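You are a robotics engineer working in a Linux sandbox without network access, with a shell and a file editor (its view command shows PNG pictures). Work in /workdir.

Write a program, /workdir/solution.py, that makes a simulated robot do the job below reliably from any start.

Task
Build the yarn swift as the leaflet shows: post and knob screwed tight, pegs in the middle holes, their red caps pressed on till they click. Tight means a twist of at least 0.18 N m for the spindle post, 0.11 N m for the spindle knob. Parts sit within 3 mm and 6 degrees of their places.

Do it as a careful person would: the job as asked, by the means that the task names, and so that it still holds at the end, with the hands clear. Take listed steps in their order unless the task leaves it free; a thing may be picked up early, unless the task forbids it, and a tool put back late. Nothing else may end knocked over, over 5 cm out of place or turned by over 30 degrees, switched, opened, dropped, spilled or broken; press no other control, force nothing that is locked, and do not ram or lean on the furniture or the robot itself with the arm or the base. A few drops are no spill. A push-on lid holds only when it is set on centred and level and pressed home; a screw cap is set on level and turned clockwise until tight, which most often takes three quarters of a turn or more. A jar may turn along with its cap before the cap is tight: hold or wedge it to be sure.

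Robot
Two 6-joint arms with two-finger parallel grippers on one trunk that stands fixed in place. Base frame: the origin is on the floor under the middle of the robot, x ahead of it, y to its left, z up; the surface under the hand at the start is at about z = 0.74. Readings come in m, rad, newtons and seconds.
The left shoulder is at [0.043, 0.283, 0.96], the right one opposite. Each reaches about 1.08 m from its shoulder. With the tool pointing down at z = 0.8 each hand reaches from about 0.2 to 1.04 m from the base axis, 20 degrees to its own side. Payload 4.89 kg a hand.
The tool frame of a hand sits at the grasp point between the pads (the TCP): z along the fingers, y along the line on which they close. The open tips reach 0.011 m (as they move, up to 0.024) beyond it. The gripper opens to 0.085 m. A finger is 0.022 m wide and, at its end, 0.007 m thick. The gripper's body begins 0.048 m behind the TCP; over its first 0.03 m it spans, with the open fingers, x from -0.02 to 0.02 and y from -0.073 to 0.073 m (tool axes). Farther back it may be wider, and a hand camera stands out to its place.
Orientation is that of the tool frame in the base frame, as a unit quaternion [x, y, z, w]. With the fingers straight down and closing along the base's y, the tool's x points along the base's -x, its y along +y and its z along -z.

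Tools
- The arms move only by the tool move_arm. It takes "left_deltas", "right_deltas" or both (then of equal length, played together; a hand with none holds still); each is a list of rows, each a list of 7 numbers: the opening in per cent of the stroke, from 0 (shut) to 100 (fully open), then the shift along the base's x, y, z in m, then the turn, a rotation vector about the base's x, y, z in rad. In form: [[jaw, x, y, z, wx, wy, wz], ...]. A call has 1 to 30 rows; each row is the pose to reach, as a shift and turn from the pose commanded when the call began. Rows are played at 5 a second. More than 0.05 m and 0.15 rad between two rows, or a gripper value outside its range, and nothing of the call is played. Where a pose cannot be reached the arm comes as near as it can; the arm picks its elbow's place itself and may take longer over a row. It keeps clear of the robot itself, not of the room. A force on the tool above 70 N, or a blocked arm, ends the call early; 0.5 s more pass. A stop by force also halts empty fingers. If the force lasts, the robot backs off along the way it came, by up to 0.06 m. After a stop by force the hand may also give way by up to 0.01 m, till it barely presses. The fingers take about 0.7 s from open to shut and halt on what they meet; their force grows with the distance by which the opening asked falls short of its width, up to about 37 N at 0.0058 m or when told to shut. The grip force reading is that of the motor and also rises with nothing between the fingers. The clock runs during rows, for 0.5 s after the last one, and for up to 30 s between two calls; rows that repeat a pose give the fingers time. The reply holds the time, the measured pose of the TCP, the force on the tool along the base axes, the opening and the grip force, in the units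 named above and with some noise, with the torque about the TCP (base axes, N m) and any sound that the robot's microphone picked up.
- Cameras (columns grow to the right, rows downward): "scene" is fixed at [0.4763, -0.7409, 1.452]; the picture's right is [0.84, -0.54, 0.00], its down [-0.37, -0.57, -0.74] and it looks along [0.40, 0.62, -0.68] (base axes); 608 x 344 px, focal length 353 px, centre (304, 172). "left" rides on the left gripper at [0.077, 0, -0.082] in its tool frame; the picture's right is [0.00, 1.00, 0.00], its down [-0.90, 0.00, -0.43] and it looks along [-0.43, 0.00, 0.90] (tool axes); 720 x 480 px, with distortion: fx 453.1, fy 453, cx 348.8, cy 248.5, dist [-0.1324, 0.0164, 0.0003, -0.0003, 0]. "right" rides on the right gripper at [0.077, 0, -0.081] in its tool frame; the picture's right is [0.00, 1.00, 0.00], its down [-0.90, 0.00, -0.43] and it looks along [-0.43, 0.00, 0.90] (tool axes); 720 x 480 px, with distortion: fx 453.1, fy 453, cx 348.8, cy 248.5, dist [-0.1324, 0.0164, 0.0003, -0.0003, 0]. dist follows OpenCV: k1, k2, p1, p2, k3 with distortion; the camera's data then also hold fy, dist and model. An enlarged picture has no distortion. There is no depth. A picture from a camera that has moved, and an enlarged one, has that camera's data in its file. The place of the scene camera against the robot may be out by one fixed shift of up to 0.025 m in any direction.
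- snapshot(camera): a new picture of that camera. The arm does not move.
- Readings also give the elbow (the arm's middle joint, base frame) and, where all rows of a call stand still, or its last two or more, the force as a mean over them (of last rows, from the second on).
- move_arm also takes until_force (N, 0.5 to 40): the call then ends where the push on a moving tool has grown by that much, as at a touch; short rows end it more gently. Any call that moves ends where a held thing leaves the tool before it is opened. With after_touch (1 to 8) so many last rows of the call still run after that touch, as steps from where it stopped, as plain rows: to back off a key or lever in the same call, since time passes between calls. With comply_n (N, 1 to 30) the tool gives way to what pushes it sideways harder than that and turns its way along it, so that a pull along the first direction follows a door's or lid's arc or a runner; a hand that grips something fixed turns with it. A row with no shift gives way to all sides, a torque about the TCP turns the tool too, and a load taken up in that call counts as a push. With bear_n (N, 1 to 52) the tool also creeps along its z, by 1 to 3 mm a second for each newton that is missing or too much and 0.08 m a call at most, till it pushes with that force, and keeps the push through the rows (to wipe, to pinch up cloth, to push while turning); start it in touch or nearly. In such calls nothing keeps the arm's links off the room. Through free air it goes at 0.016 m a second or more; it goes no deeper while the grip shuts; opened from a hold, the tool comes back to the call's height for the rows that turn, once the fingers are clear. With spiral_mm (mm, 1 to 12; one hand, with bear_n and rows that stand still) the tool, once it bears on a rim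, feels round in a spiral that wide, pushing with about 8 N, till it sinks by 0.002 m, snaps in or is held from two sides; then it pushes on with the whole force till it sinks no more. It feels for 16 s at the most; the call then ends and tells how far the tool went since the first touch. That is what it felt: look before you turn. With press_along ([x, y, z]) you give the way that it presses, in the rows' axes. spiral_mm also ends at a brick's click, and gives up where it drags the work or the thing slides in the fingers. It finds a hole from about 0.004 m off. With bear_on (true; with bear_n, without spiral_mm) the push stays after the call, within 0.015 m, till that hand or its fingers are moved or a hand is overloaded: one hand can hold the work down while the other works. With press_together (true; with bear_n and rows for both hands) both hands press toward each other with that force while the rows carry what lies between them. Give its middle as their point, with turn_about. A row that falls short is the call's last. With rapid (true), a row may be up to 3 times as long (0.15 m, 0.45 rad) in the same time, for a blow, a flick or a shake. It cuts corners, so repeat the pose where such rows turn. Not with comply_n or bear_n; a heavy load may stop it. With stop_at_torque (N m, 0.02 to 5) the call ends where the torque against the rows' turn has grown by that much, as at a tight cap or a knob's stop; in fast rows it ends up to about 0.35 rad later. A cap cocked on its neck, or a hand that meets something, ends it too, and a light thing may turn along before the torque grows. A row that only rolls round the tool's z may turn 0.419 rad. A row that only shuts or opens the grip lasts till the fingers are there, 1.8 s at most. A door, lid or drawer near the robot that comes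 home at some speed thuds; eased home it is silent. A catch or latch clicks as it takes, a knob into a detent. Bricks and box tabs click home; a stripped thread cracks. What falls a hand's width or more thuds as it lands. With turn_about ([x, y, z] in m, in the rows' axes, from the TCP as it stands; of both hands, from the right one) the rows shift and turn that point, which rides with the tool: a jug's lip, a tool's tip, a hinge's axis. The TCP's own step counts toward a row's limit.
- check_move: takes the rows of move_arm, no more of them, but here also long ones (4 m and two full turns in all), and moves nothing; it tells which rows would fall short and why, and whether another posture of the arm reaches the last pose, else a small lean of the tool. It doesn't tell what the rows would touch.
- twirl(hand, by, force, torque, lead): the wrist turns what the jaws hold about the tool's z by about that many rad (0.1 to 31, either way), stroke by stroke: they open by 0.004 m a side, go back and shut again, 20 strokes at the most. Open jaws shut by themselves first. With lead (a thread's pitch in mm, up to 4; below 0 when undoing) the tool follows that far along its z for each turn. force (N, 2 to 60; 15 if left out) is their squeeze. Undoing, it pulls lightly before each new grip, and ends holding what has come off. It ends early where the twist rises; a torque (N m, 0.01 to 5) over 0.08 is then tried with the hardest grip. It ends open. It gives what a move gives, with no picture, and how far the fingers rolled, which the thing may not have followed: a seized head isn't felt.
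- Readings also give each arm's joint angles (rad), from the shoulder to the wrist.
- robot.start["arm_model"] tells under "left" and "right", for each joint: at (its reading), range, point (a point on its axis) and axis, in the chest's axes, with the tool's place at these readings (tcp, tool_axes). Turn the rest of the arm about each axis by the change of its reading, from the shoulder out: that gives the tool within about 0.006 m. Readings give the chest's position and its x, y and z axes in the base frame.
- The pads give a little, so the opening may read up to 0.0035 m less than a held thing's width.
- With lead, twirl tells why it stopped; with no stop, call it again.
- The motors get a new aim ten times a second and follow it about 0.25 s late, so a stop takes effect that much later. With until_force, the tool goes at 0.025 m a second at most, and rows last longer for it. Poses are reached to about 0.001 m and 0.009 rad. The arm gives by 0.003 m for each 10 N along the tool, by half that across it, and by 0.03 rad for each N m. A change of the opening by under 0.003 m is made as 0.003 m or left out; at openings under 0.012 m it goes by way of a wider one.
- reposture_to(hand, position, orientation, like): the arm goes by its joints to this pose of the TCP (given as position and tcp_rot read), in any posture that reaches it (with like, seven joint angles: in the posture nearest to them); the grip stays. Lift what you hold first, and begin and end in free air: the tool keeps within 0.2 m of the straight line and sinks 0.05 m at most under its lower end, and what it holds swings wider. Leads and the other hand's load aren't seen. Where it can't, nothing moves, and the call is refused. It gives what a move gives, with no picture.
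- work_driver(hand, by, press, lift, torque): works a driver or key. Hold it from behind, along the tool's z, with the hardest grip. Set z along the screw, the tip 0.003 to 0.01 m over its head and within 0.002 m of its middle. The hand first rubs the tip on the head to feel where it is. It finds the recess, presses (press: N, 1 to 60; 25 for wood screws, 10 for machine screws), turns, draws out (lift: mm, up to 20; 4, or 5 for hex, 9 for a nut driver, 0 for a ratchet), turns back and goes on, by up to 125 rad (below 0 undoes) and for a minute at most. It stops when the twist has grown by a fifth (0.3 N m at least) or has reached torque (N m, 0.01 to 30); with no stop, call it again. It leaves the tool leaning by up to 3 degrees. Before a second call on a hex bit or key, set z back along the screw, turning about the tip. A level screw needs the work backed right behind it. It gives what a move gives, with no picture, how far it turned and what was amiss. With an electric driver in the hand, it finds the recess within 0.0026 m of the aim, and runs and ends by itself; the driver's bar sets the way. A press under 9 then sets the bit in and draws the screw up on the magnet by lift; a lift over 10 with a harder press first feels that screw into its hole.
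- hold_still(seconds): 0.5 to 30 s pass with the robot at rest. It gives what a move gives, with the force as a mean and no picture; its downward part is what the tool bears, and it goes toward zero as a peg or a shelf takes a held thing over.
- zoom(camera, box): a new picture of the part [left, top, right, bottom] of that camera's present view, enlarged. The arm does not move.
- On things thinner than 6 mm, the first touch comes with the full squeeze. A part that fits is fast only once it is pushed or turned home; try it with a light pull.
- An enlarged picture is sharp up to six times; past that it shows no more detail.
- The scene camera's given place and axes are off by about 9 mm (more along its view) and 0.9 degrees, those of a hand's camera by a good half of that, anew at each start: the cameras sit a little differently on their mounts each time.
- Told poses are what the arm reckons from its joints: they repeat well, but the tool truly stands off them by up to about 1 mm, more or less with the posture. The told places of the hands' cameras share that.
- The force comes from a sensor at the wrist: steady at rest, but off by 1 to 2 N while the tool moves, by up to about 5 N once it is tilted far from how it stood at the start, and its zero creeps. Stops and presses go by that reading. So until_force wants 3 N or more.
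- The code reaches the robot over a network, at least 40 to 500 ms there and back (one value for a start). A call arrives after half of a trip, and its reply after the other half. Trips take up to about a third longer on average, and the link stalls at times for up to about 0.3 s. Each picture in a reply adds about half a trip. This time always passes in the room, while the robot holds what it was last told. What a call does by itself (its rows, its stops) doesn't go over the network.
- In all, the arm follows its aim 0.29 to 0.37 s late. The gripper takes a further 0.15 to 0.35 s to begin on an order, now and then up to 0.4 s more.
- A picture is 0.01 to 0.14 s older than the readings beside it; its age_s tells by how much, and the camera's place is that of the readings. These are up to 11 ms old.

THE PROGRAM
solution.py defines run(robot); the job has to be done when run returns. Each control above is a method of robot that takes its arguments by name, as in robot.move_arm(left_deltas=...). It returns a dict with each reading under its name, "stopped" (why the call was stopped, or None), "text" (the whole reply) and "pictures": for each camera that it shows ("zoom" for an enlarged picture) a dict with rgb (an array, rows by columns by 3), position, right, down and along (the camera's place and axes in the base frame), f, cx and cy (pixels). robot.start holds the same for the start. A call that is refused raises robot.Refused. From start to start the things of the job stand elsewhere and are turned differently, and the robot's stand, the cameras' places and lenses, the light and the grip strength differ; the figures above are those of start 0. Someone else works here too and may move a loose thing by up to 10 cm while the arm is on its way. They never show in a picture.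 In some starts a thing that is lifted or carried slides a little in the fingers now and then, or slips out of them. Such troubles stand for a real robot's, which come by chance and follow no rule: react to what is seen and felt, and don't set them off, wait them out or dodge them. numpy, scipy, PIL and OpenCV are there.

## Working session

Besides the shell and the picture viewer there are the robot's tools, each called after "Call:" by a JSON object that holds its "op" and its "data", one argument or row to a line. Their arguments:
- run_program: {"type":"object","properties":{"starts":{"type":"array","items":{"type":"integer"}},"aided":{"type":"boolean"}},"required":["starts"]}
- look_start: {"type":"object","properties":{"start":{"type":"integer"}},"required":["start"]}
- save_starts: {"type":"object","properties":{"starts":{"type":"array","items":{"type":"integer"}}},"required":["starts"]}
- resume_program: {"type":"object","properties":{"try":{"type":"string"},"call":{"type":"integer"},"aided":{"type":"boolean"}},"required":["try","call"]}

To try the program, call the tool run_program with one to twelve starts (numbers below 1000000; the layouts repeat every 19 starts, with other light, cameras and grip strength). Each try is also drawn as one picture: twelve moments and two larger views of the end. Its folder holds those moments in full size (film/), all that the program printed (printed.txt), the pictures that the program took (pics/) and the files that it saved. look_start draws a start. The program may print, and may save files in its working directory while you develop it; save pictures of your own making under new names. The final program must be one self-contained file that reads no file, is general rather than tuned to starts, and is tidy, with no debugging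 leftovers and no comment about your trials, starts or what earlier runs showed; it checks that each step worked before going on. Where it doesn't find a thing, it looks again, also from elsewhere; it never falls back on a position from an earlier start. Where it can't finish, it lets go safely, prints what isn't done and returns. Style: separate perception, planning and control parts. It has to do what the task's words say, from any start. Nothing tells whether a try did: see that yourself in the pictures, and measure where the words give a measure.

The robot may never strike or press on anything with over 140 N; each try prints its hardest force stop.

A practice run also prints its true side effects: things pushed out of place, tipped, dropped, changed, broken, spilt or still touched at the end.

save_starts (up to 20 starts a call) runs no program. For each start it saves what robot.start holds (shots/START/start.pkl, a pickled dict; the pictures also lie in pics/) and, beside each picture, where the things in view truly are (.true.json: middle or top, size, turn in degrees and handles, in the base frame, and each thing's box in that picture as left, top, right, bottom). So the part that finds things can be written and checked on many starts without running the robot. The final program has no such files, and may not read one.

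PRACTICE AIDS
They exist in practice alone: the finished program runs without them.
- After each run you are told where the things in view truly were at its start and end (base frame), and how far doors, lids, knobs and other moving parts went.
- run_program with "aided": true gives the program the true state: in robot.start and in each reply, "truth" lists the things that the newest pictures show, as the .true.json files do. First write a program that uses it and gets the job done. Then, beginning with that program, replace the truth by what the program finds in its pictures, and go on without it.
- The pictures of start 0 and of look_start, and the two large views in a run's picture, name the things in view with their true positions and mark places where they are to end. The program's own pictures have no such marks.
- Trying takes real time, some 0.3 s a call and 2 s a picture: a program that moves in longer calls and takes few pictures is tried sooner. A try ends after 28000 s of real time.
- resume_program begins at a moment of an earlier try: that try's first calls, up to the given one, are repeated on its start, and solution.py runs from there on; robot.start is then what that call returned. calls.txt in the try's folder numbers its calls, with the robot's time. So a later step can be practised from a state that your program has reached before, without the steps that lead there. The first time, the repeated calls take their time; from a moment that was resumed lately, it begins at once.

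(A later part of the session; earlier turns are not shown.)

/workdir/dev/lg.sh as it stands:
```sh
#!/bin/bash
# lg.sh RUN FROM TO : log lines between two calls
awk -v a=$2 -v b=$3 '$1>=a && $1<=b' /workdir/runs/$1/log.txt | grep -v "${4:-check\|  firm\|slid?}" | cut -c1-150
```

```bash
cd /workdir && cat src/e_job.py
```

```text
# ======================================================================================
# The job
# ======================================================================================

# Rounds of places to look at the table from: x, distance to the arm's own side, z, and the tool's tilt.
SURVEY_ROUNDS = (((0.62, 0.50, 1.17, 0.0), (0.78, 0.50, 1.17, 0.1), (0.78, 0.14, 1.17, 0.1), (0.62, 0.14, 1.17, 0.0)),
                 ((0.50, 0.32, 1.10, 0.3), (0.70, 0.66, 1.12, 0.2), (0.88, 0.60, 1.12, 0.4), (0.88, 0.32, 1.15, 0.4),
                  (0.70, 0.00, 1.12, 0.4)))
# Looks at the washers: the tool's lean, tilt and roll, its distance, and how far it stands aside.
CALIBRATION_LOOKS = ((0, 0, 0, 0.24, 0.10), (0, 0, 0, 0.24, -0.10), (0.35, 0, 0, 0.15, 0), (0, 0, 1.5, 0.14, 0),
                     (0, 0, 0, 0.14, 0), (0, 0, -1.5, 0.14, 0), (-0.35, 0, 0, 0.15, 0), (0, 0.25, 0, 0.18, 0))
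# The heights over its place to which a part is lowered, and below which it has found its way in.
LOWERING = {"post": (-3 * MM, 7.5 * MM), "knob": (-3 * MM, 7.5 * MM), "washer": (-3 * MM, 8 * MM),
            "peg": (0.7 * MM, 8 * MM), "cap": (1.8 * MM, 5.5 * MM)}
MOST_STEPS, MOST_TROUBLES = 90, 14


class Workshop:
    """The hands at the table: how they get about and how they look at things."""

    def __init__(self, robot):
        self.link = Link(robot)
        self.hands = {side: Hand(self.link, side) for side in ("left", "right")}
        self.scene = Scene()
        self.planner = Planner(self.scene, [hand.arm for hand in self.hands.values()])

    def travel(self, hand, tool, opening=None, parking=True):
        """Take a hand through free air to a pose, with the other one out of the way."""
        goal = hand.arm.posture(tool, 0.05)
        if goal is None:
            raise Trouble(f"a pose is out of the {hand.side} arm's reach")
        other = next(other for other in self.hands.values() if other is not hand)
        if parking:
            self.park(other)
        load = [] if other.load is None else other.load.solids()
        room = self.planner.room(more=arm_as_solids(other.arm, other.posture, other.width) + load)
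        opening = hand.opening if opening is None else opening
        carried = hand.carried() if hand.load else np.vstack([hand.carried(), hand_spheres(round(opening, 3))])
        stops = room.route(hand.arm, hand.posture, goal, carried)
        if stops is None:
            raise Trouble(f"there is no free way for the {hand.side} arm")
        hand.opening = opening
        hand.follow(stops)

    def park(self, hand):
        rest = pose((0.50, 0.52 * hand.arm.sign, 1.10), TOOL_DOWN)
        if np.linalg.norm(hand.tool[:3, 3] - rest[:3, 3]) > 0.02:
            self.travel(hand, rest, parking=False)

    def wide_views(self, hand, stops):
        views = []
        for x, y, z, tilt in stops:
            self.travel(hand, pose((x, y * hand.arm.sign, z), tool_rotation(0, tilt)))
            if hand.opening < JAW_STROKE - MM:
                hand.set_jaws(JAW_STROKE)
            views.append(hand.snapshot())
        return views

    def calibrate(self, hand, washers):
        """Look at the washers from several sides to learn how the hand's camera sits; give their poses."""
        views = []
        for farther, enough in ((0.0, 0.65), (0.03, 0.4)):
            middle = (washers[0][:3, 3] + washers[1][:3, 3]) / 2
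            for lean, tilt, roll, distance, aside in CALIBRATION_LOOKS:
                twist = turn((1, 0, 0), lean) @ turn(UP, roll)
                tool = viewpoint(hand.arm, middle, distance + farther, aside, tilt, twist)
                if tool is not None:
                    self.travel(hand, tool)
                    views.append(hand.close_up(middle, 0.062))
            mount, found, support = calibrate(views, washers, hand.mount)
            note(hand.side, mount * 1000, [w[:3, 3] * 1000 for w in found], support)
            if support > enough:
                hand.mount = mount
                return found
        raise Trouble(f"the {hand.side} camera could not be calibrated")

    def first_look(self):
        """Find the washers, calibrate the cameras on them, and then find everything else."""
        views, washers = {side: [] for side in self.hands}, []
        for stops in SURVEY_ROUNDS:
            for side, hand in self.hands.items():
                views[side] += self.wide_views(hand, stops)
            every = views["left"] + views["right"]
            if not washers and len(found := find_washers(every)) == 2:
                self.scene.leaflet, washers = find_leaflet(every), found
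                for side in ("right", "left"):
                    washers = self.calibrate(self.hands[side], washers)
                    for view in views[side]:
                        view.mount_on(self.hands[side].mount)
            if washers:
                find_fixtures(self.scene, every, washers)
                find_lost(self.scene, every)
                if not self.scene.in_state("lost"):
                    return
        raise Trouble("not found: " + ", ".join(part.kind for part in self.scene.in_state("lost")))

    def survey(self):
        """Look over the whole table again, and from further places where something is missing."""
        views = []
        for stops in SURVEY_ROUNDS:
            for hand in self.hands.values():
                views += self.wide_views(hand, stops)
            update_scene(self.scene, views)
            note("survey lost", [p.kind for p in self.scene.in_state("lost")])
            if not self.scene.in_state("lost"):
                return

    def look_at_swift(self, hand):
        self.travel(hand, viewpoint(hand.arm, self.scene.base[:3, 3], 0.33))
        if not refit_swift(self.scene, [hand.snapshot()]):
            raise Trouble("the swift is not where it was")

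    def check_load(self, hand):
        frame = locate_load(hand.views_of(hand.load), hand.load, hand.tool, hand.pads)
        if frame is None:
            raise Trouble(f"the {hand.load.kind} does not sit right between the fingers")
        hand.hold_at(frame)


class Builder(Workshop):
    """Carries out the planner's moves until the swift stands."""

    # Taking and leaving parts

    def approach(self, hand, move, parking=True):
        """Go over a part and look where it is exactly; give the tool's pose for the grasp."""
        part, grasp = move.part, move.grasp
        note("PICK", part.kind, "seat" if move.seat else "by", hand.side, grasp.cost, move.cost, part.frame[:3, 3], hand.arm.posture(grasp.at(part.frame)))
        self.travel(hand, hover_over(hand.arm, grasp.at(part.frame), HOVER), grasp.opening, parking)
        frame = locate_part(self.scene, hand.views_of(part), part)
        if frame is None:
            if part.state == "loose":
                part.settle(None)
            raise Trouble(f"the {part.kind} is not where it was")
        change, part.frame = change_between(part.frame, frame), frame
        if np.linalg.norm(change[:3]) > 0.012 or np.linalg.norm(change[3:]) > 0.3:
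            raise Surprise(f"the {part.kind} lies another way")
        hand.slide(hover_over(hand.arm, grasp.at(frame), 0.05))
        return grasp.at(frame)

    def straddle(self, hand, move):
        """Come down with a finger on either side of a part."""
        tool = self.approach(hand, move)
        stopped = hand.slide(tool, 5 * MM, until_force=6)
        note(" down", stopped, (hand.tool - tool)[:3, 3] * 1000)
        if stopped and hand.tool[2, 3] > tool[2, 3] + 2 * MM:
            raise Trouble(f"something is in the way to the {move.part.kind}")

    def grip(self, hand, move):
        self.straddle(hand, move)
        if move.part.kind == "washer" and move.part.frame[2, 3] < TABLE_Z + 3 * MM:
            hand.slide(shifted(hand.aim, -UP * 6 * MM), 1.5 * MM, until_force=3)
            note(" touched", (hand.tool - move.grasp.at(move.part.frame))[2, 3] * 1000, hand.force)
        if not hand.grip(move.grasp.width):
            hand.set_jaws(move.grasp.opening)
            raise Trouble(f"the {move.part.kind} could not be gripped")
        note(" closed", hand.width * 1000, hand.force)

    def leave(self, hand, frame):
        hand.let_go(frame)
        hand.rise()
        hand.refine_aim()

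    def push_along(self, hand, move, force):
        """Follow a move's way with the fingers about its bar; give where that ends, or None if it is blocked."""
        error = move.part.frame @ inverse(move.drag[0])
        tools = drag_tools(move.grasp, [error @ frame for frame in move.drag])
        stopped = hand.play(tools[1:] + tools[-1:], until_force=force)
        note(" dragged", stopped, hand.force)
        return None if stopped else error @ move.goal

    def drag(self, hand, move):
        """Pull a bar or the whole swift over the table."""
        self.grip(hand, move)
        start = hand.tool
        frame = self.push_along(hand, move, 12)
        hand.set_jaws(move.grasp.width + RELEASE_PLAY)
        if move.seat is None:
            move.part.settle(frame)
        else:
            self.scene.shift_swift((hand.tool - start)[:3, 3] * (1, 1, 0))
        if frame is None:
            raise Trouble(f"the {move.part.kind} met something")
        hand.rise(step=6 * MM)
        if move.seat is not None:
            self.survey()

    def nudge(self, hand, move):
        """Push a part over the table with shut fingers, and look where it has gone."""
        self.straddle(hand, move)
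        self.push_along(hand, move, 6)
        move.part.settle(None)
        hand.slide(shifted(hand.aim, 0.1 * (move.drag[0] - move.goal)[:3, 3]))
        hand.rise(step=6 * MM)
        self.survey()

    def turn_arms(self, hand, move):
        """Nudge the swift's arms round without gripping them, so that they do not rock."""
        self.straddle(hand, move)
        frame = self.push_along(hand, move, 6)
        if frame is None:
            raise Trouble("the swift's arms met something")
        self.scene.move_swift(self.scene.base, frame @ inverse(move.seat.place))
        hand.rise(step=6 * MM)
        self.look_at_swift(hand)

    def set_down(self, hand, goal, sure=True):
        """Put the load on the table or into its rack; when not sure, leave it wherever it touches."""
        kind = hand.load.kind
        self.travel(hand, hover_over(hand.arm, goal @ hand.grasp.tool, 0.045))
        if sure:
            self.check_load(hand)
        short = hand.lower(goal, 0.035, -3 * MM)
        if kind == "peg" and short > 3 * MM:
            short = hand.feel_for_hole(goal)
        if short > 4 * MM + hand.grasp.drop and sure:
            raise Trouble(f"something is in the way of the {kind}")
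        self.leave(hand, shifted(goal, (hand.load.frame - goal)[:3, 3] * (1, 1, 0)))

    def hand_over(self, giver, move):
        """Hold a bar up for the other hand, which takes it over its top face and lays it down."""
        part, taker, grasp = move.part, self.hands[move.partner.arm.side], move.partner.grasp
        self.travel(giver, move.goal @ giver.grasp.tool)
        self.check_load(giver)
        giver.slide(move.goal @ giver.grasp.tool)
        self.travel(taker, drawn_back(grasp.at(part.frame)), grasp.opening, parking=False)
        if taker.slide(grasp.at(part.frame), 5 * MM, until_force=6) or not taker.grip(grasp.width):
            taker.withdraw(grasp.opening)
            raise Trouble(f"the {part.kind} could not be taken over")
        note(" TAKEN OVER", taker.width * 1000, taker.force, giver.force)
        giver.load = None
        taker.take_on(part, grasp)
        part.origin = move.partner.goal
        giver.withdraw(move.grasp.opening)
        self.set_down(taker, move.partner.goal)

    # Putting parts into the swift

    def bring(self, hand, seat, twin):
        """Take the load over its seat and look at both; give the pose that it has to take."""
        scene, room = self.scene, self.planner.room()
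        over = shifted(scene.place_of(seat) @ twin @ hand.grasp.tool, UP * (seat.entry + 0.02))
        self.travel(hand, seat_viewpoint(hand.arm, room, over, mouth_of(scene, seat), seat.kind, hand.grasp))
        self.check_load(hand)
        refit_swift(scene, [hand.snapshot()], hand.load.solids())
        view = hand.close_up(mouth_of(scene, seat), 0.035 if seat.kind == "upper base" else 0.02)
        place = locate_seat(scene, view, seat, hand.load.solids())
        if place is None:
            raise Trouble(f"the seat of the {seat.kind} is not where it was")
        tool = place @ twin @ hand.grasp.tool
        askew = seat.kind in TWISTS and (flat_distance(tool, place) > 2.5 * MM or tool[2, 2] > -0.999)
        if askew or room.gap_along(hand.arm, [shifted(tool, UP * 6 * MM)], hand_spheres(round(hand.width, 3))) < 0:
            raise Trouble(f"the {seat.kind} has to be gripped anew")
        hand.slide(shifted(tool, UP * (seat.entry + 0.02)))
        return place @ twin

    def level_off(self, hand, goal):
        """Raise a load that has slid down on its way in, so that it does not hold the swift's arm down."""
        frame = locate_load(hand.views_of(hand.load), hand.load, hand.tool, hand.pads, self.scene.solids())
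        if frame is not None and frame[2, 3] < hand.load.frame[2, 3] - 2 * MM:
            note(" LEVEL OFF", (frame - hand.load.frame)[:3, 3] * 1000)
            hand.slide(shifted(hand.aim, UP * (goal[2, 3] - frame[2, 3])), 1.5 * MM)

    def insert(self, hand, move):
        """Lower the load into its seat, looking again where it misses; give the pose that it has there."""
        seat = move.seat
        twin = pose(rotation=(inverse(self.scene.place_of(seat)) @ move.goal)[:3, :3])
        end, found = LOWERING.get(seat.kind, (-3 * MM, 3 * MM))
        for _ in range(3):
            goal = self.bring(hand, seat, twin)
            short = hand.lower(goal, seat.entry + 5 * MM, end)
            if seat.kind in ("peg", "cap"):
                self.level_off(hand, shifted(goal, UP * end))
            else:
                for _ in range(2):
                    short = hand.feel_for_hole(goal) if short > found else short
                if short < seat.entry:
                    self.scene.shift_swift((hand.load.frame - goal)[:3, 3] * (1, 1, 0))
            if short < found:
                return goal
            hand.rise(seat.entry + 0.02 - short, 3 * MM)
        raise Trouble(f"the {seat.kind} does not go into its seat")

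    def screw_on(self, hand, seat):
        """Screw down the gripped part that sits on its thread."""
        try:
            hand.screw(seat.entry - 3 * MM, TWISTS[seat.kind])
        finally:
            hand.set_jaws(hand.grasp.width + RELEASE_PLAY)
        seat.fast = True
        hand.rise()
        self.look_at_swift(hand)

    def press_on(self, moves):
        """Press caps home from above with shut fingers, all at once."""
        hands, tops = [self.hands[move.arm.side] for move in moves], []
        for hand, move in zip(hands, moves):
            tool = self.approach(hand, move, parking=hand is hands[0])
            tops.append(poke(to_world(move.part.frame, (0, 0, CAP_HEIGHT)), tool[:3, :3]))
            hand.set_jaws(0.0)
        loose = [move.seat for move in moves if not move.seat.fast]
        snaps = press_till_snaps(hands, tops, len(loose), 42)
        for i, seat in enumerate(loose):
            seat.fast, seat.presses = i < snaps, seat.presses + 1
        for hand in hands:
            hand.rise(0.03)
        if snaps < len(loose):
            raise Trouble("a cap does not click")

    def fit(self, hand, move):
        """Build the load into the swift and look that it sits there."""
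        part, seat = move.part, move.seat
        if seat.kind == "lower base":
            self.set_down(hand, move.goal)
            self.scene.move_swift(part.frame, part.frame)
            goal = part.frame
        else:
            goal = self.insert(hand, move)
        if seat.kind in TWISTS:
            hand.load = None
            self.scene.fill(seat, part)
            self.screw_on(hand, seat)
            return
        if hand.load is not None:
            self.leave(hand, goal)
        self.scene.fill(seat, part)
        frame = locate_part(self.scene, hand.views_of(part), part)
        if frame is None or flat_distance(frame, part.frame) > 5 * MM:
            raise Trouble(f"the {part.kind} is not seen in its seat")

    # The course of the job

    def choose_site(self):
        site = self.scene.site = self.planner.choose_site()
        self.scene.move_swift(site, site)

    def carry_out(self, move):
        hand, built = self.hands[move.arm.side], move.part.state == "built"
        self.link.sounds = ""
        if move.drag and built and move.seat.turns:
            self.turn_arms(hand, move)
        elif move.drag:
            (self.drag if move.grasp.width else self.nudge)(hand, move)
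        elif built and move.part.kind == "cap":
            self.press_on([move, move.partner] if move.partner else [move])
        elif built:
            self.grip(hand, move)
            hand.grasp = move.grasp
            self.screw_on(hand, move.seat)
        else:
            self.grip(hand, move)
            hand.take_on(move.part, move.grasp)
            hand.rise()
            self.check_load(hand)
            if move.partner:
                self.hand_over(hand, move)
            elif move.seat is None:
                self.set_down(hand, move.goal)
            else:
                self.fit(hand, move)
        if "thud" in self.link.sounds:
            raise Trouble("something fell")

    def empty_hands(self):
        """Draw the hands up out of the work and put back what they hold."""
        for hand in self.hands.values():
            hand.back_off()
            if hand.load is not None:
                move = self.planner.put_back(hand.arm, hand.load, hand.grasp)
                self.set_down(hand, hand.load.origin if move is None else move.goal, sure=False)

    def build(self):
        """Work through the leaflet; after any trouble, and once at the end, look at everything anew."""
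        unsure, checked, troubles = False, False, 0
        for _ in range(MOST_STEPS):
            tried = []
            try:
                if unsure:
                    self.empty_hands()
                    self.survey()
                    unsure, checked = False, True
                elif move := self.planner.next_move():
                    checked, tried = False, [move.grasp.at(move.part.frame)]
                    self.carry_out(move)
                elif checked:
                    return
                else:
                    unsure = True
            except Trouble as trouble:
                print("Looking again:", trouble)
                note("TROUBLE", trouble)
                unsure, troubles = not isinstance(trouble, Surprise), troubles + 1
                self.planner.failed += tried * unsure
                if troubles > MOST_TROUBLES:
                    break
            save_state(self)
        raise Trouble("the job does not get on")

    def stand_clear(self):
        self.empty_hands()
        for hand in self.hands.values():
            self.park(hand)


def run(robot):
    builder = Builder(robot)
    try:
        builder.first_look()
        builder.choose_site()
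        builder.build()
        print("The swift is built.")
    except Trouble as trouble:
        missing = [seat.kind for seat in builder.scene.seats if not seat.fast]
        print(f"Stopped, as {trouble}. Not in place: {', '.join(missing)}.")
    try:
        builder.stand_clear()
    except Trouble as trouble:
        print(f"The hands could not be parked, as {trouble}.")
```

```bash
cd /workdir && cat src/d_control.py src/a_model.py
```

```text
# ======================================================================================
# Control
# ======================================================================================

ROLL_RANGE = 2.8
THREAD_PITCH = 1 * MM
SQUEEZE = 8 * MM


class Link:
    """The way to the robot; it keeps what the microphone picks up."""

    def __init__(self, robot):
        self.robot, self.sounds = robot, ""

    def call(self, control, **arguments):
        try:
            reply = getattr(self.robot, control)(**arguments)
        except self.robot.Refused as refusal:
            raise Trouble(f"a call was refused: {refusal}") from refusal
        self.sounds += reply.get("heard") or ""
        return reply


class Hand:
    """One arm with its gripper and camera."""

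    def __init__(self, link, side):
        self.link, self.side, self.arm = link, side, Arm(side)
        self.mount = np.zeros(6)
        self.load, self.grasp = None, None
        self.in_free_air = True
        self.read(link.robot.start)
        self.opening = min(self.width, JAW_STROKE)
        self.forget_aim()
        self.first_picture, self.first_tool = link.robot.start["pictures"][side], self.tool

    # Readings

    def read(self, reply):
        self.tool = pose(reply[self.side + "_position"], Rotation.from_quat(reply[self.side + "_tcp_rot"]).as_matrix())
        self.force = np.array(reply[self.side + "_contact_force"])
        self.torque = np.array(reply[self.side + "_wrist_torque"])
        self.width = reply[self.side + "_width"]
        if self.load is not None:
            self.load.frame = self.tool @ inverse(self.grasp.tool)

    def forget_aim(self):
        """Rows count from the commanded pose; where a call has moved that, take the measured one."""
        self.aim, self.aim_readings = self.tool.copy(), 1

    def refine_aim(self):
        """After a move through free air the measured pose tells a little more of the commanded one."""
        self.aim_readings = min(self.aim_readings + 1, 10)
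        error = change_between(self.aim, self.tool)
        far_off = np.linalg.norm(error[:3]) > 3 * MM or np.linalg.norm(error[3:]) > 0.03
        self.aim = changed(self.aim, error / (1 if far_off else self.aim_readings))

    @property
    def posture(self):
        posture = self.arm.posture(self.tool, 0.6)
        if posture is None:
            raise Trouble(f"the {self.side} arm is in an unknown posture")
        return posture

    @property
    def pads(self):
        """The point between the pads, near their tips."""
        return to_world(self.tool, (0, 0, finger_reach(self.width) - 0.01))

    def carried(self):
        """Spheres for the gripper and its load, in the tool frame."""
        spheres = [hand_spheres(round(self.width, 3))]
        if self.load is not None:
            spheres.append(placed_spheres(self.load.kind, inverse(self.grasp.tool)))
        return np.vstack(spheres)

    # Pictures

    def view_of(self, picture):
        return View(picture, self.mount, [solid.placed(self.tool) for solid in finger_solids(self.width)])

    def snapshot(self):
        return self.view_of(self.link.call("snapshot", camera=self.side)["pictures"][self.side])

    def close_up(self, point, radius):
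        """An enlarged picture of a ball about a point."""
        lens = View(self.first_picture, self.mount)
        local = to_world(self.first_tool, to_local(self.tool, point))
        half = np.clip(radius * lens.pixels_per_metre(local), lens.size[1] / 12, lens.size[1] / 2 - 1)
        half = half * lens.size / lens.size[1]
        middle = np.clip(lens.project(local), half, lens.size - half)
        corners = np.rint(np.concatenate([middle - half, middle + half])).astype(int).tolist()
        return self.view_of(self.link.call("zoom", camera=self.side, box=corners)["pictures"]["zoom"])

    def views_of(self, part):
        """Close pictures of a part; a long one is taken end by end."""
        solids = SHAPES[part.kind].solids
        heights = [solid.frame[2, 3] + side * solid.half[2] for solid in solids for side in (-1, 1)]
        low, high = min(heights), max(heights)
        if high - low > 0.06:
            return [self.close_up(to_world(part.frame, (0, 0, z)), 0.028) for z in (low + 0.015, high - 0.01)]
        views = [self.close_up(to_world(part.frame, (0, 0, (low + high) / 2)), 0.033)]
        return views + [self.snapshot()] if part.kind in BARS else views

    # Moves

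    def play(self, tools, **options):
        """Move through tool poses in one call; tell why it stopped early, if it did."""
        return self.arrive(self.link.call("move_arm", **self.rows(tools), **options), tools, "bear_n" in options)

    def rows(self, tools):
        jaw = float(np.clip(100 * self.opening / JAW_STROKE, 0, 100))
        return {self.side + "_deltas": [[jaw, *change_between(self.aim, tool).tolist()] for tool in tools]}

    def arrive(self, reply, tools, crept=False):
        """Take in how a move through tool poses has ended."""
        self.read(reply)
        if reply["stopped"] and "on the row's line" in reply["stopped"]:
            line = tools[-1][:3, 3] - self.aim[:3, 3]
            self.aim = shifted(self.aim, line * ((self.tool[:3, 3] - self.aim[:3, 3]) @ line) / (line @ line + 1e-12))
        elif reply["stopped"] or crept:
            self.forget_aim()
        else:
            self.aim = tools[-1].copy()
        if self.load is not None and self.width < self.grasp.width - 5 * MM:
            part, self.load = self.load, None
            part.state = "lost"
            raise Trouble(f"the {part.kind} left the {self.side} hand")
        return reply["stopped"]

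    def follow(self, stops):
        """Go through postures in free air, starting and ending gently."""
        self.in_free_air = True
        step, angle = (0.02, 0.08) if self.load is not None else (0.036, 0.125)
        way = stops[:1] + [posture for a, b in zip(stops, stops[1:]) for posture in self.arm.sweep(a, b, step, angle)]
        way = [(way[0] + way[1]) / 2, *way[1:-1], (way[-2] + way[-1]) / 2, way[-1], way[-1]]
        for first in range(0, len(way), 20):
            if stopped := self.play([self.arm.tool(posture) for posture in way[first:first + 20]]):
                raise Trouble(f"the {self.side} arm was stopped: {stopped}")
        self.refine_aim()

    def slide(self, goal, step=0.012, **options):
        """Go to a pose in a straight line; tell why the move stopped early, if it did."""
        self.in_free_air = False
        step = max(step, np.linalg.norm(goal[:3, 3] - self.aim[:3, 3]) / 28)
        return self.play(line_between(self.aim, goal, step)[1:] + [goal], **options)

    def rise(self, height=HOVER, step=0.012):
        """Go up by a height, or by as much of it as the arm reaches."""
        tools = [hover_over(self.arm, self.aim, height * share) for share in (1, 0.75, 0.5, 0.25)]
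        self.slide(next((tool for tool in tools if self.arm.posture(tool, 0.1) is not None), self.aim), step)

    def back_off(self):
        """Leave the work straight upward."""
        if not self.in_free_air:
            self.rise(step=3 * MM)
            self.in_free_air = True

    def withdraw(self, opening):
        """Open the fingers and draw them back along themselves."""
        self.set_jaws(opening)
        self.slide(drawn_back(self.aim), 6 * MM)
        self.in_free_air = True

    def lower(self, goal, start, end):
        """Bring the load down from one height over a pose to another, or till it touches; tell the height reached."""
        self.slide(shifted(goal @ self.grasp.tool, UP * start))
        self.slide(shifted(goal @ self.grasp.tool, UP * end), 2 * MM, until_force=4)
        note(" lowered", (self.load.frame - goal)[:3, 3] * 1000, self.force, self.torque)
        return self.load.frame[2, 3] - goal[2, 3]

    def feel_for_hole(self, goal):
        """Circle with a light push till the load sinks; tell its height over a pose."""
        self.play([self.aim] * 5, bear_n=8, spiral_mm=3)
        note(" SPIRAL", (self.load.frame - goal)[:3, 3] * 1000, self.force, self.torque)
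        return self.load.frame[2, 3] - goal[2, 3]

    # The grip

    def set_jaws(self, opening):
        self.opening = opening
        self.play([self.aim] * 2)

    def grip(self, width):
        """Shut the fingers hard; tell whether they found this width."""
        self.set_jaws(width - SQUEEZE)
        return -4 * MM < self.width - width < 2 * MM

    def take_on(self, part, grasp):
        """Count a gripped part as the load; the pads have drawn it to their middle and set it square."""
        pads = to_local(self.tool, self.pads)
        change = inverse(self.tool) @ grasp.at(part.frame)
        rotation = turn((0, 1, 0), np.arctan2(change[0, 2], change[2, 2]))
        between_pads = pose(to_world(change, pads) * (1, 0, 1) - rotation @ pads, rotation)
        self.load, self.grasp = part, grasp
        part.origin, part.state = part.frame, "held"
        self.hold_at(self.tool @ between_pads @ inverse(grasp.tool))

    def hold_at(self, frame):
        self.load.frame, self.grasp = frame, replace(self.grasp, tool=inverse(frame) @ self.tool)

    def let_go(self, frame):
        """Leave the load at a pose and open the fingers."""
        part, self.load = self.load, None
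        part.settle(frame)
        self.set_jaws(self.grasp.width + RELEASE_PLAY)

    # Screwing

    def roll_to(self, roll, step, **options):
        """Turn about the tool's own axis; tell why the turn stopped early, if it did."""
        angle = roll - self.posture[5]
        angles = np.linspace(0, angle, min(int(abs(angle) / step) + 2, 30))[1:]
        return self.play([self.aim @ upright(0, 0, 0, a) for a in (*angles, angle)], **options)

    def regrip(self, point, roll):
        """Open, turn the wrist to a roll and shut again with the tool at a point; tell the idle wrist's twist."""
        self.set_jaws(self.grasp.width + 0.01)
        self.slide(shifted(self.aim, UP * 8 * MM))
        self.forget_aim()
        self.roll_to(roll, 0.4)
        self.refine_aim()
        self.slide(pose(point, self.aim[:3, :3]))
        idle = self.torque[2]
        if not self.grip(self.grasp.width):
            raise Trouble("what is being screwed has left the fingers")
        return idle

    def tighten(self, twist, idle):
        """Push down and turn on in small steps until a twist is felt twice; tell the second greatest one."""
        felt = [0.0, 0.0]
        self.slide(shifted(self.aim, -UP * 6 * MM), 2 * MM)
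        while len(felt) < 22 and sorted(felt)[-2] < twist and max(felt) < 1.4 * twist:
            self.play([self.aim @ upright(0, 0, 0, 0.04)] * 3)
            felt.append(self.torque[2] - idle)
            note(" tighten", self.posture[5], felt[-1], self.force, self.tool[2, 3] * 1000)
        self.slide(shifted(self.aim, UP * 5 * MM), 2 * MM)
        return max(sorted(felt)[-2], max(felt) / 1.4)

    def screw(self, run, twist):
        """Screw down what the fingers hold, by about a run, until it resists with more than a twist.

        The push during each stroke pins the work to the table.
        """
        start, travel = self.tool[:3, 3], 0.0
        while travel < run + 3 * MM:
            roll = self.posture[5]
            resists = self.roll_to(ROLL_RANGE, 0.2, bear_n=8, stop_at_torque=0.08)
            travel += (self.posture[5] - roll) / (2 * np.pi) * THREAD_PITCH
            note(" stroke", bool(resists), travel * 1000, (self.tool[:3, 3] - start) * 1000, self.force, self.torque)
            if resists:
                if self.tighten(1.4 * twist, self.regrip(start - UP * travel, -1.0)) > 1.2 * twist:
                    return
                travel += 0.13 * THREAD_PITCH
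            self.regrip(start - UP * travel, -ROLL_RANGE)
        raise Trouble("the thread does not come tight")


def slide_together(hands, goals, step):
    """Take hands to their goals in straight lines, in step with each other."""
    changes = [change_between(hand.aim, goal) for hand, goal in zip(hands, goals)]
    count = min(int(max(np.linalg.norm(change[:3]) for change in changes) / step) + 1, 28)
    shares = [*np.arange(1, count + 1) / count, 1.0]
    ways = [[changed(hand.aim, change * share) for share in shares] for hand, change in zip(hands, changes)]
    rows = {name: deltas for hand, way in zip(hands, ways) for name, deltas in hand.rows(way).items()}
    reply = hands[0].link.call("move_arm", **rows)
    for hand, way in zip(hands, ways):
        hand.in_free_air = False
        hand.arrive(reply, way)


def press_till_snaps(hands, tops, count, most):
    """Push down from the poses of first touch until so many snaps are heard or a force is reached, then ease off.

    Tells how many snaps were heard.
    """
    def go_to(height, step):
        slide_together(hands, [shifted(top, UP * height) for top in tops], step)

    go_to(4 * MM, 4 * MM)
    link, idle = hands[0].link, [hand.force[2] for hand in hands]
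    earlier = link.sounds.count("snap")
    for height in np.arange(1, -30, -1.5) * MM:
        go_to(height, 2 * MM)
        force = max(hand.force[2] - zero for hand, zero in zip(hands, idle))
        sunk = max(top[2, 3] - hand.tool[2, 3] for hand, top in zip(hands, tops))
        note(" press", height * 1000, np.array([[hand.force[2] - zero, (hand.tool - top)[2, 3] * 1000] for hand, zero, top in zip(hands, idle, tops)]).ravel())
        if link.sounds.count("snap") >= earlier + count or force > most or sunk > 0.018:
            break
    go_to(8 * MM, 1.5 * MM)
    return link.sounds.count("snap") - earlier
"""Build a yarn swift with two arms.

The file has five parts: the model of the parts and of the gripper, perception, planning,
control, and the job itself.  Lengths are in metres, angles in radians, forces in newtons.
A pose is a 4 x 4 matrix; a part's origin is the middle of its underside, with z up.
"""
import copy
import functools
import itertools
from dataclasses import dataclass, field, replace

import cv2
import numpy as np
from scipy.optimize import least_squares
from scipy.spatial.transform import Rotation

# ======================================================================================
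# Model
# ======================================================================================

MM = 0.001
UP = np.array([0.0, 0.0, 1.0])
TABLE_Z = 0.74


class Trouble(Exception):
    """A step did not go as planned."""


class Surprise(Trouble):
    """A closer look has shown that a step has to be planned anew."""


def turn(axis, angle):
    return Rotation.from_rotvec(np.asarray(axis, float) * angle).as_matrix()


def pose(position=(0, 0, 0), rotation=np.eye(3)):
    matrix = np.eye(4)
    matrix[:3, :3], matrix[:3, 3] = rotation, position
    return matrix


def upright(x, y, z=TABLE_Z, yaw=0.0):
    return pose((x, y, z), turn(UP, yaw))


def shifted(frame, offset):
    return pose(frame[:3, 3] + offset, frame[:3, :3])


def inverse(frame):
    return pose(-frame[:3, 3] @ frame[:3, :3], frame[:3, :3].T)


def change_between(start, end):
    """The shift and the rotation vector that take one pose to another."""
    return np.concatenate([end[:3, 3] - start[:3, 3], Rotation.from_matrix(end[:3, :3] @ start[:3, :3].T).as_rotvec()])


def changed(frame, change):
    return pose(frame[:3, 3] + change[:3], Rotation.from_rotvec(change[3:]).as_matrix() @ frame[:3, :3])


def to_world(frame, points):
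    return np.asarray(points) @ frame[:3, :3].T + frame[:3, 3]


def to_local(frame, points):
    return (np.asarray(points) - frame[:3, 3]) @ frame[:3, :3]


def yaw_of(frame):
    return np.arctan2(frame[1, 0], frame[0, 0])


def heading(angle):
    return np.array([np.cos(angle), np.sin(angle), 0.0])


def wrap(angle, period=2 * np.pi):
    return (angle + period / 2) % period - period / 2


def flat_distance(a, b):
    return float(np.linalg.norm(a[:2, 3] - b[:2, 3]))


@dataclass
class Solid:
    """A box, or a cylinder about its own z, given by its middle and its half sizes."""
    frame: np.ndarray
    half: np.ndarray
    round: bool = False

    def placed(self, frame):
        return Solid(frame @ self.frame, self.half, self.round)

    def grown(self, margin):
        return Solid(self.frame, self.half + margin, self.round)

    def distance(self, points):
        local = np.abs(to_local(self.frame, points))
        if self.round:
            local = np.stack([np.hypot(local[..., 0], local[..., 1]), local[..., 2]], -1)
        out = local - (self.half[1:] if self.round else self.half)
        return np.linalg.norm(np.maximum(out, 0), axis=-1) + np.minimum(out.max(-1), 0)

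    def hides(self, eye, points, margin):
        """Tell for each point whether the solid, grown by margin, lies between it and the eye."""
        start = to_local(self.frame, eye)
        ray = to_local(self.frame, points) - start + 1e-12
        half = self.half + margin
        a, b = (-half - start) / ray, (half - start) / ray
        near, far = np.minimum(a, b), np.maximum(a, b)
        if self.round:
            square = (ray[..., :2] ** 2).sum(-1)
            middle = -(ray[..., :2] @ start[:2]) / square
            spread = np.sqrt(np.maximum(middle ** 2 - (start[:2] @ start[:2] - half[0] ** 2) / square, 0))
            near[..., :2], far[..., :2] = (middle - spread)[..., None], (middle + spread)[..., None]
        return np.maximum(near.max(-1), 0) < np.minimum(far.min(-1), 1)

    def spheres(self):
        """Spheres that fill the solid and points on its edges, as rows of x, y, z and radius."""
        radius = self.half.min()
        counts = np.ceil(2 * (self.half - radius) / max(radius, 8 * MM)).astype(int) + 1
        centres = np.array(list(itertools.product(*map(np.linspace, radius - self.half, self.half - radius, counts))))
        if self.round:
            centres = centres[np.hypot(*centres[:, :2].T) <= self.half[0] - radius + MM]
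            edges = np.array([heading(angle) * self.half[0] + UP * end * self.half[2]
                              for angle in np.arange(10) * np.pi / 5 for end in (-1, 1)])
        else:
            counts = np.ceil(2 * self.half / 0.014).astype(int) + 1
            edges = np.array(list(itertools.product(*map(np.linspace, -self.half, self.half, counts))))
            edges = edges[np.isclose(abs(edges), self.half).sum(1) >= 2]
        radii = np.concatenate([np.full(len(centres), radius), np.zeros(len(edges))])
        return np.column_stack([to_world(self.frame, np.vstack([centres, edges])), radii])


def box(low, high):
    low, high = np.array(low, float), np.array(high, float)
    return Solid(pose((low + high) / 2), np.abs(high - low) / 2)


def cylinder(radius, bottom, top):
    return Solid(pose((0, 0, (bottom + top) / 2)), np.array([radius, radius, (top - bottom) / 2]), True)


@dataclass
class Shape:
    """What a part fills, and the edges by which it shows in a picture."""
    solids: list
    lines: list = field(default_factory=list)       # straight edges: pairs of points
    rims: list = field(default_factory=list)        # level circles: x, z, radius
    profiles: list = field(default_factory=list)    # turned surfaces: radius and z, from below

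    def bottom(self, frame):
        """The height of the lowest point in a pose."""
        heights = [to_world(frame, line)[:, 2] for line in self.lines]
        heights += [frame[2, 3] + profile @ (-np.hypot(*frame[2, :2]), frame[2, 2]) for profile in self.profiles]
        return np.concatenate(heights).min()


def prism_lines(outline, width):
    corners = [[np.array([x, side * width / 2, z]) for x, z in outline] for side in (-1, 1)]
    lines = [(ring[i - 1], ring[i]) for ring in corners for i in range(len(ring))]
    return lines + list(zip(*corners))


def fixture_shape(length, width, height):
    """A block that is screwed to the table by a tab at either end."""
    end, side = length / 2, width / 2
    solids = [box((-end, -side, 0), (end, side, height)), box((-end - 0.016, -8 * MM, 0), (end + 0.016, 8 * MM, 4 * MM))]
    return Shape(solids, prism_lines([(-end, 0), (end, 0), (end, height), (-end, height)], width))


def bar_shape(size, notch_up, rims):
    length, width, height, notch = size
    end, gap, side = length / 2, notch / 2, width / 2
    back, face = (0, height) if notch_up else (height, 0)
    outline = [(-end, back), (end, back), (end, face), (gap, face), (gap, height / 2),
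               (-gap, height / 2), (-gap, face), (-end, face)]
    solids = [box((-end, -side, 0), (-gap, side, height)), box((gap, -side, 0), (end, side, height)),
              box((-end, -side, back), (end, side, height / 2))]
    return Shape(solids, prism_lines(outline, width), rims)


def turned_shape(profiles, cylinders, rims=()):
    """All arguments are in millimetres."""
    return Shape([cylinder(*np.multiply(c, MM)) for c in cylinders],
                 rims=[(0, z * MM, radius * MM) for radius, z in rims],
                 profiles=[np.array(profile) * MM for profile in profiles])


def joined(turned, other):
    return Shape(turned.solids + other.solids, other.lines, other.rims, turned.profiles)


BASE_SIZE = BASE_LENGTH, BASE_WIDTH, BASE_HEIGHT, BASE_NOTCH = 0.260, 0.040, 0.022, 0.0412
ARM_SIZE = ARM_LENGTH, ARM_WIDTH, ARM_HEIGHT, ARM_NOTCH = 0.400, 0.032, 0.018, 0.0328
BARS = {"lower base": BASE_SIZE, "upper base": BASE_SIZE, "lower arm": ARM_SIZE, "upper arm": ARM_SIZE}
PEG_HOLES = (0.10, 0.14, 0.18)
RACK_SIZE, RACK_PITCH = (0.180, 0.034, 0.020), 0.050
HOLDER_SIZE, HOLDER_SEAT = (0.098, 0.040, 0.006), 0.015
CAP_HEIGHT = 0.021
TWISTS = {"post": 0.18, "knob": 0.11}       # in N m: what counts as tight

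ARM_HOLES = [(side * x, z, 5 * MM) for side in (-1, 1) for x in PEG_HOLES for z in (0, ARM_HEIGHT)]
STUD = turned_shape([[(3, 11), (3, 31), (2, 32)]], [(3, 11, 32)])
SHAPES = {
    "lower base": joined(STUD, bar_shape(BASE_SIZE, True, [])),
    "upper base": bar_shape(BASE_SIZE, False, [(0, z, 3.5 * MM) for z in (BASE_HEIGHT / 2, BASE_HEIGHT)]),
    "lower arm": bar_shape(ARM_SIZE, True, ARM_HOLES + [(0, z, 4.4 * MM) for z in (0, ARM_HEIGHT / 2)]),
    "upper arm": bar_shape(ARM_SIZE, False, ARM_HOLES + [(0, z, 4.4 * MM) for z in (ARM_HEIGHT / 2, ARM_HEIGHT)]),
    "post": turned_shape([[(14, 0), (14, 39.3), (13.3, 40)], [(4, 40), (4, 75.5)], [(3, 75.5), (3, 84.2), (2.2, 85)]],
                         [(14, 0, 40), (4, 40, 75.5), (3, 75.5, 85)]),
    "washer": turned_shape([[(13.5, 0), (14, 0.5), (14, 2.5), (13.5, 3)]], [(14, 0, 3)], [(5.0, 3)]),
    "spacer": turned_shape([[(17.5, 0), (18, 0.5), (18, 9.5), (17.5, 10)]], [(18, 0, 10)], [(4.4, 10)]),
    "knob": turned_shape([[(9, 0), (9, 8)], [(14.3, 8), (15, 10), (15, 20.3), (13, 24)]], [(9, 0, 8), (15, 8, 24)]),
    "peg": turned_shape([[(3.3, -15.8), (4.7, -14.4), (4.7, 0)], [(7.5, 0.2), (7.5, 74.8)],
                         [(3.5, 75), (3.5, 81.9), (2.4, 83)]], [(4.7, -16, 0), (7.5, 0, 75), (3.5, 75, 83)]),
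    "cap": turned_shape([[(8, 0), (10.3, 2.3), (11.75, 6.4), (11.75, 11.8), (9.9, 16.5), (5.9, 19.6), (0.1, 20.5)]],
                        [(12, 0, 21)], [(3.6, 0)]),
    "rack": fixture_shape(*RACK_SIZE),
    "holder": fixture_shape(*HOLDER_SIZE),
}


@dataclass(eq=False)
class Part:
    """One thing on the table; its state is 'loose', 'held', 'built', 'fixed' or 'lost'."""
    kind: str
    frame: np.ndarray = None
    state: str = "lost"
    origin: np.ndarray = None       # where a hand last took it from

    def solids(self):
        return [solid.placed(self.frame) for solid in SHAPES[self.kind].solids]

    def settle(self, frame, state="loose"):
        self.frame, self.state = frame, "lost" if frame is None else state


@dataclass(eq=False)
class Seat:
    """Where a part belongs in the swift."""
    kind: str
    place: np.ndarray       # in the frame of the base, or of the arms for what turns with them
    entry: float            # how far above that place the part first meets the swift
    turns: bool = False
    part: Part = None
    fast: bool = False      # its part is in and, where that is asked, screwed tight or clicked home
    presses: int = 0


HOLE_PLACES = [PEG_HOLES[1] * heading(i * np.pi / 2) for i in range(4)]


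def leaflet_steps():
    """The steps of the leaflet in their order; a step is a list of seats for one kind of part."""
    def on_axis(kind, z, entry, yaw=0.0, turns=False):
        return [Seat(kind, upright(0, 0, z * MM, yaw), entry * MM, turns)]

    def on_arms(kind, z, entry):
        return [Seat(kind, pose(hole + UP * z * MM), entry * MM, True) for hole in HOLE_PLACES]

    return [on_axis("lower base", 0, 0), on_axis("upper base", 0, 22, np.pi / 2), on_axis("post", 22, 10),
            on_axis("washer", 62, 45), on_axis("spacer", 65, 42),
            on_axis("lower arm", 75, 32, 0, True), on_axis("upper arm", 75, 23, np.pi / 2, True),
            on_axis("washer", 93, 14), on_axis("knob", 97.5, 9.5), on_arms("peg", 93, 16), on_arms("cap", 168, 8)]


def rack_seats(rack):
    return [rack @ pose(((i - 1.5) * RACK_PITCH, 0, RACK_SIZE[2])) for i in range(4)]


def body_middle(kind):
    """The middle of a bar, or of the thickest piece of a turned part, in the part's own frame."""
    if kind in BARS:
        return UP * BARS[kind][2] / 2
    return max(SHAPES[kind].solids, key=lambda solid: solid.half[0]).frame[:3, 3]


def long_axis(kind, frame):
    return frame[:3, 0 if kind in BARS else 2]


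def resting(kind, x, y, yaw=0.0, pitch=0.0, roll=0.0):
    """The pose of a part that touches the table in some attitude, with the middle of its body over x, y."""
    rotation = Rotation.from_euler("xyz", (roll, pitch, yaw)).as_matrix()
    frame = pose((x, y, 0) - rotation @ body_middle(kind), rotation)
    return shifted(frame, UP * (TABLE_Z - SHAPES[kind].bottom(frame)))


class Scene:
    """What is known of the table and of the swift so far."""

    def __init__(self):
        self.steps = leaflet_steps()
        self.seats = [seat for step in self.steps for seat in step]
        self.parts = [Part(kind) for kind in [seat.kind for seat in self.seats] + ["rack", "holder"]]
        self.leaflet, self.table_edge, self.holder_seats = None, 0.5, []
        self.site = None                    # where the swift is to stand
        self.base = self.rotor = None       # the frames of its foot and of its arms

    def all_of(self, kind):
        return [part for part in self.parts if part.kind == kind]

    def one(self, kind):
        return self.all_of(kind)[0]

    def in_state(self, state):
        return [part for part in self.parts if part.state == state]

    def solids(self, without=()):
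        solids = [] if self.leaflet is None else [self.leaflet]
        for part in self.parts:
            if part.state not in ("lost", "held") and part not in without:
                solids += part.solids()
        return solids

    def stores(self, kind):
        """The free places for a kind of part in the peg rack or on the washer holder."""
        rack = self.one("rack").frame
        frames = self.holder_seats if kind == "washer" else rack_seats(rack) if kind == "peg" and rack is not None else []
        return [frame for frame in frames
                if all(flat_distance(part.frame, frame) > 0.01 for part in self.in_state("loose"))]

    def open_seats(self):
        """The unfinished seats of the first step that is not done."""
        steps = ([seat for seat in step if not seat.fast] for step in self.steps)
        return next((seats for seats in steps if seats), [])

    def built(self, turns):
        return [seat for seat in self.seats if seat.part is not None and seat.turns == turns]

    def place_of(self, seat):
        return (self.rotor if seat.turns else self.base) @ seat.place

    def move_swift(self, base, rotor):
        self.base, self.rotor = base, rotor
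        for seat in self.built(False) + self.built(True):
            seat.part.frame = self.place_of(seat)

    def shift_swift(self, offset):
        self.move_swift(shifted(self.base, offset), shifted(self.rotor, offset))

    def fill(self, seat, part):
        seat.part, seat.fast = part, seat.kind not in ("post", "knob", "cap")
        part.settle(self.place_of(seat), "built")

    def vacate(self, seat):
        seat.part.state, seat.part, seat.fast = "lost", None, False


JAW_STROKE = 0.085
CAMERA_PLACE = (0.077, 0.0, -0.082)
FINGER_HALF_WIDTH = 0.011


def finger_reach(opening):
    """How far the finger tips stand out beyond the tool point."""
    return float(np.interp(opening, [0, 0.015, 0.029, 0.047, 0.066, 0.085],
                           [0.0242, 0.0243, 0.0237, 0.0215, 0.0175, 0.011]))


def finger_solids(opening):
    """The fingers and their linkage in the tool frame."""
    tip, inner = finger_reach(opening), opening / 2
    knuckle = np.interp(opening, [0.0, 0.047, 0.085], [0.064, 0.068, 0.075])
    solids = []
    for side in (-1, 1):
        solids += [box((-0.011, side * inner, tip - 0.038), (0.011, side * (inner + 0.008), tip)),
                   box((-0.011, side * inner, tip - 0.038), (0.011, side * (inner + 0.015), tip - 0.006)),
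                   box((-0.018, side * inner, tip - 0.070), (0.018, side * (inner + 0.032), tip - 0.040)),
                   box((-0.015, side * 0.02, -0.092), (0.015, side * knuckle, -0.052))]
    return solids


HAND_BODY = [box((-0.018, -0.035, -0.10), (0.018, 0.035, -0.048)),      # palm
             cylinder(0.039, -0.18, -0.098),
             box((0.063, -0.016, -0.116), (0.099, 0.016, -0.082)),      # camera
             box((0.035, -0.008, -0.126), (0.070, 0.008, -0.104)),      # its bracket
             box((-0.057, -0.019, -0.121), (-0.030, 0.019, -0.082))]    # plug housing
```

```bash
cd /workdir && for p in "3 505 556" "4 590 635" "6 575 620" "9 620 660"; do set -- $p; echo "=== $1"; dev/lg.sh 049_start$1 $2 $3; done
```

```text
=== 3
505 inspect peg [-0.74  0.96  0.  ] 0.977 299
507  down None [0.38 0.28 0.  ]
508  closed 14.8 [-0.4 -0.6  0.3]
511 in hand peg [-0.5   0.42  0.    0.    0.76 -0.02] 0.847 150
515 in hand peg [ 0.08  0.35  0.    0.   -0.93  0.01] 0.782 156
516 swift False [-0.33  1.8   0.  ] -0.006 0.823 62
516 swift True [ 0.27 -0.05  0.  ] 0.002 0.793 188
517 seat peg [-0.    0.09  0.3 ] 1.0 67
520  lowered [-0.11 -0.53  0.7 ] [-0.6 -0.1  0.1] [ 0.01 -0.07  0.01]
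522 in hand peg [ 0.17 -0.16  0.    0.    4.24 -0.29] 0.864 118
526 inspect peg [ 0.3  -0.41  0.  ] 0.902 297
526 STATE 1129
526 PICK peg seat right 0.0 0.446 [ 0.9  -0.29  0.76] [0.   1.05 0.8  0.   0.   0.  ]
530 inspect peg [-0.53  0.83  0.  ] 1.0 297
532  down None [0.07 0.03 0.6 ]
533  closed 14.8 [-0.9  0.1  0.2]
536 in hand peg [ 0.05  0.58  0.    0.    1.02 -0.06] 0.838 154
540 in hand peg [-0.35  0.06  0.    0.    1.63 -0.16] 0.942 154
541 swift False [-0.8   0.12  0.  ] 0.006 0.641 370
541 swift True [ 0.47 -0.39  0.  ] -0.005 0.866 337
542 seat peg [ 0.12  0.23 -0.06] 1.0 62
545  lowered [0.46 0.07 1.26] [-0.8  0.1  0.2] [ 0.08 -0.14  0.01]
547 in hand peg [ 0.23  0.11 -0.    0.   -7.07  0.02] 0.887 124
548   HEARD move_arm thud, thud, thud, thud 
551 inspect peg [0.68 0.9  0.  ] 0.963 295
551 TROUBLE something fell
551 STATE 1167
=== 4
590  closed 14.5 [ 0.5 -1.8 -0.9]
593 in hand peg [-0.08 -0.08 -0.   -0.    6.35  0.22] 0.926 148
596 in hand peg [-0.07  0.06 -0.   -0.    1.66  0.44] 0.966 148
597 swift False [0.53 0.68 0.  ] 0.001 0.677 362
597 swift True [-0.01 -0.42  0.  ] -0.006 0.661 366
598 seat peg [-0.23 -0.44  0.94] 1.0 62
601  lowered [-0.21  0.02  0.76] [-0.1 -1.6 -0.5] [ 0.26 -0.03  0.  ]
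603 in hand peg [-0.18 -0.18 -0.    0.   -0.3  -0.14] 0.929 112
607 inspect peg [-0.41 -0.66  0.  ] 0.905 295
607 STATE 1310
607 PICK peg seat right 0.0 0.377 [ 0.86 -0.39  0.76] [-0.13  0.89  1.12  0.    0.   -0.12]
610 inspect peg [-0.26  0.72  0.  ] 0.986 296
612  down None [ 0.12 -0.4   0.1 ]
613  closed 14.8 [ 0.4 -2.5 -0.8]
616 in hand peg [ 0.09 -0.05 -0.   -0.    6.16  0.  ] 0.986 146
620 in hand peg [ 0.17 -0.23 -0.   -0.   -0.21 -0.06] 0.98 148
621 swift False [-0.18 -0.16  0.  ] -0.006 0.953 64
621 swift True [-0.66 -0.65  0.  ] 0.006 0.76 192
622 seat peg [-0.09  0.09  1.03] 0.8 65
625  lowered [-0.01 -0.11  0.47] [-0.1 -1.  -0.5] [ 0.16 -0.03  0.01]
627 in hand peg [-0.03  0.6   0.   -0.    7.67  0.74] 0.902 112
628   HEARD move_arm thud 
631 inspect peg [ 5.7  -4.71  0.  ] 0.883 281
631 TROUBLE the peg is not seen in its seat
631 STATE 1345
=== 6
577 in hand peg [-0.07  0.07  0.   -0.    1.49  0.13] 0.955 154
581 in hand peg [-0.03  0.59  0.   -0.    2.72  0.21] 0.988 161
582 swift False [0.82 0.2  0.  ] -0.01 0.646 82
582 swift True [ 0.22 -0.19  0.  ] 0.012 0.858 225
583 seat peg [-0.05  0.12  0.85] 1.0 59
586  lowered [-0.4  -0.04  0.75] [-0.9 -1.1  0.6] [ 0.14 -0.14  0.07]
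588 in hand peg [ 0.24 -0.52  0.   -0.   -1.7   0.21] 0.912 113
592 inspect peg [-0.46 -0.12  0.  ] 0.888 278
592 STATE 1497
592 PICK peg seat right 0.0 0.431 [ 0.9  -0.33  0.76] [-0.06  1.03  0.84  0.    0.   -0.06]
595 inspect peg [-0.33  0.3   0.  ] 0.993 278
597  down None [-0.62  0.22  0.1 ]
598  closed 14.7 [-0.9 -1.4  0.3]
601 in hand peg [0.46 0.06 0.   0.   1.51 0.02] 0.953 150
605 in hand peg [-0.63  0.14 -0.    0.    3.28 -0.04] 0.967 152
606 swift False [-0.23 -0.01  0.  ] -0.001 0.783 322
606 swift True [-0.27 -0.31  0.  ] -0.009 0.786 374
607 seat peg [-0.09  0.35 -0.08] 1.0 61
610  lowered [-0.38 -0.13  0.78] [0.1 0.1 1.5] [ 0.   -0.02  0.05]
612 in hand peg [-0.17  0.32 -0.    0.   -3.02 -0.  ] 0.754 114
612    SLID
612  LEVEL OFF [ 0.41  0.39 -2.13]
614   HEARD move_arm thud 
617 inspect peg [-5.11 -3.6   0.  ] 0.901 272
617 TROUBLE the peg is not seen in its seat
617 STATE 1546
=== 9
622 in hand peg [-0.09  0.01  0.   -0.   -2.82  0.03] 0.98 150
623 swift False [ 0.38 -1.83  0.  ] 0.015 0.625 80
623 swift True [-0.22 -0.53  0.  ] -0.006 0.931 247
624 seat peg [ 0.15  0.16 -0.11] 1.0 59
627  lowered [0.44 0.01 1.01] [0.7 0.8 0.8] [-0.1   0.14  0.03]
629 in hand peg [ 0.16  0.37 -0.   -0.    0.26  0.07] 0.776 116
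629    SLID
633 inspect peg [0.7  0.29 0.  ] 0.833 294
633 STATE 1393
633 PICK peg seat right 0.0 0.143 [ 0.75 -0.23  0.76] [0.07 0.72 1.44 0.   0.   0.07]
636 inspect peg [-0.24 -0.9   0.  ] 0.993 295
638  down None [-0.07  0.27  0.2 ]
639  closed 14.7 [1.  0.3 1.1]
642 in hand peg [ 0.18 -0.34  0.    0.   -1.86  0.04] 0.94 150
645 in hand peg [-0.31  0.12  0.   -0.    1.77  0.22] 0.946 148
646 swift False [-0.66 -1.69  0.  ] 0.0 0.667 270
646 swift True [0.85 1.44 0.  ] 0.007 0.734 466
647 seat peg [0.15 0.35 0.17] 1.0 59
650  lowered [-0.44 -0.13  4.73] [0.3 0.  1.5] [-0.14  0.16  0.02]
652 in hand peg [ 0.21 -0.3   0.   -0.    3.17  0.3 ] 0.862 116
656 inspect peg [-3.71 -6.98  0.  ] 0.378 294
656 TROUBLE the peg is not seen in its seat
656 STATE 1428
```

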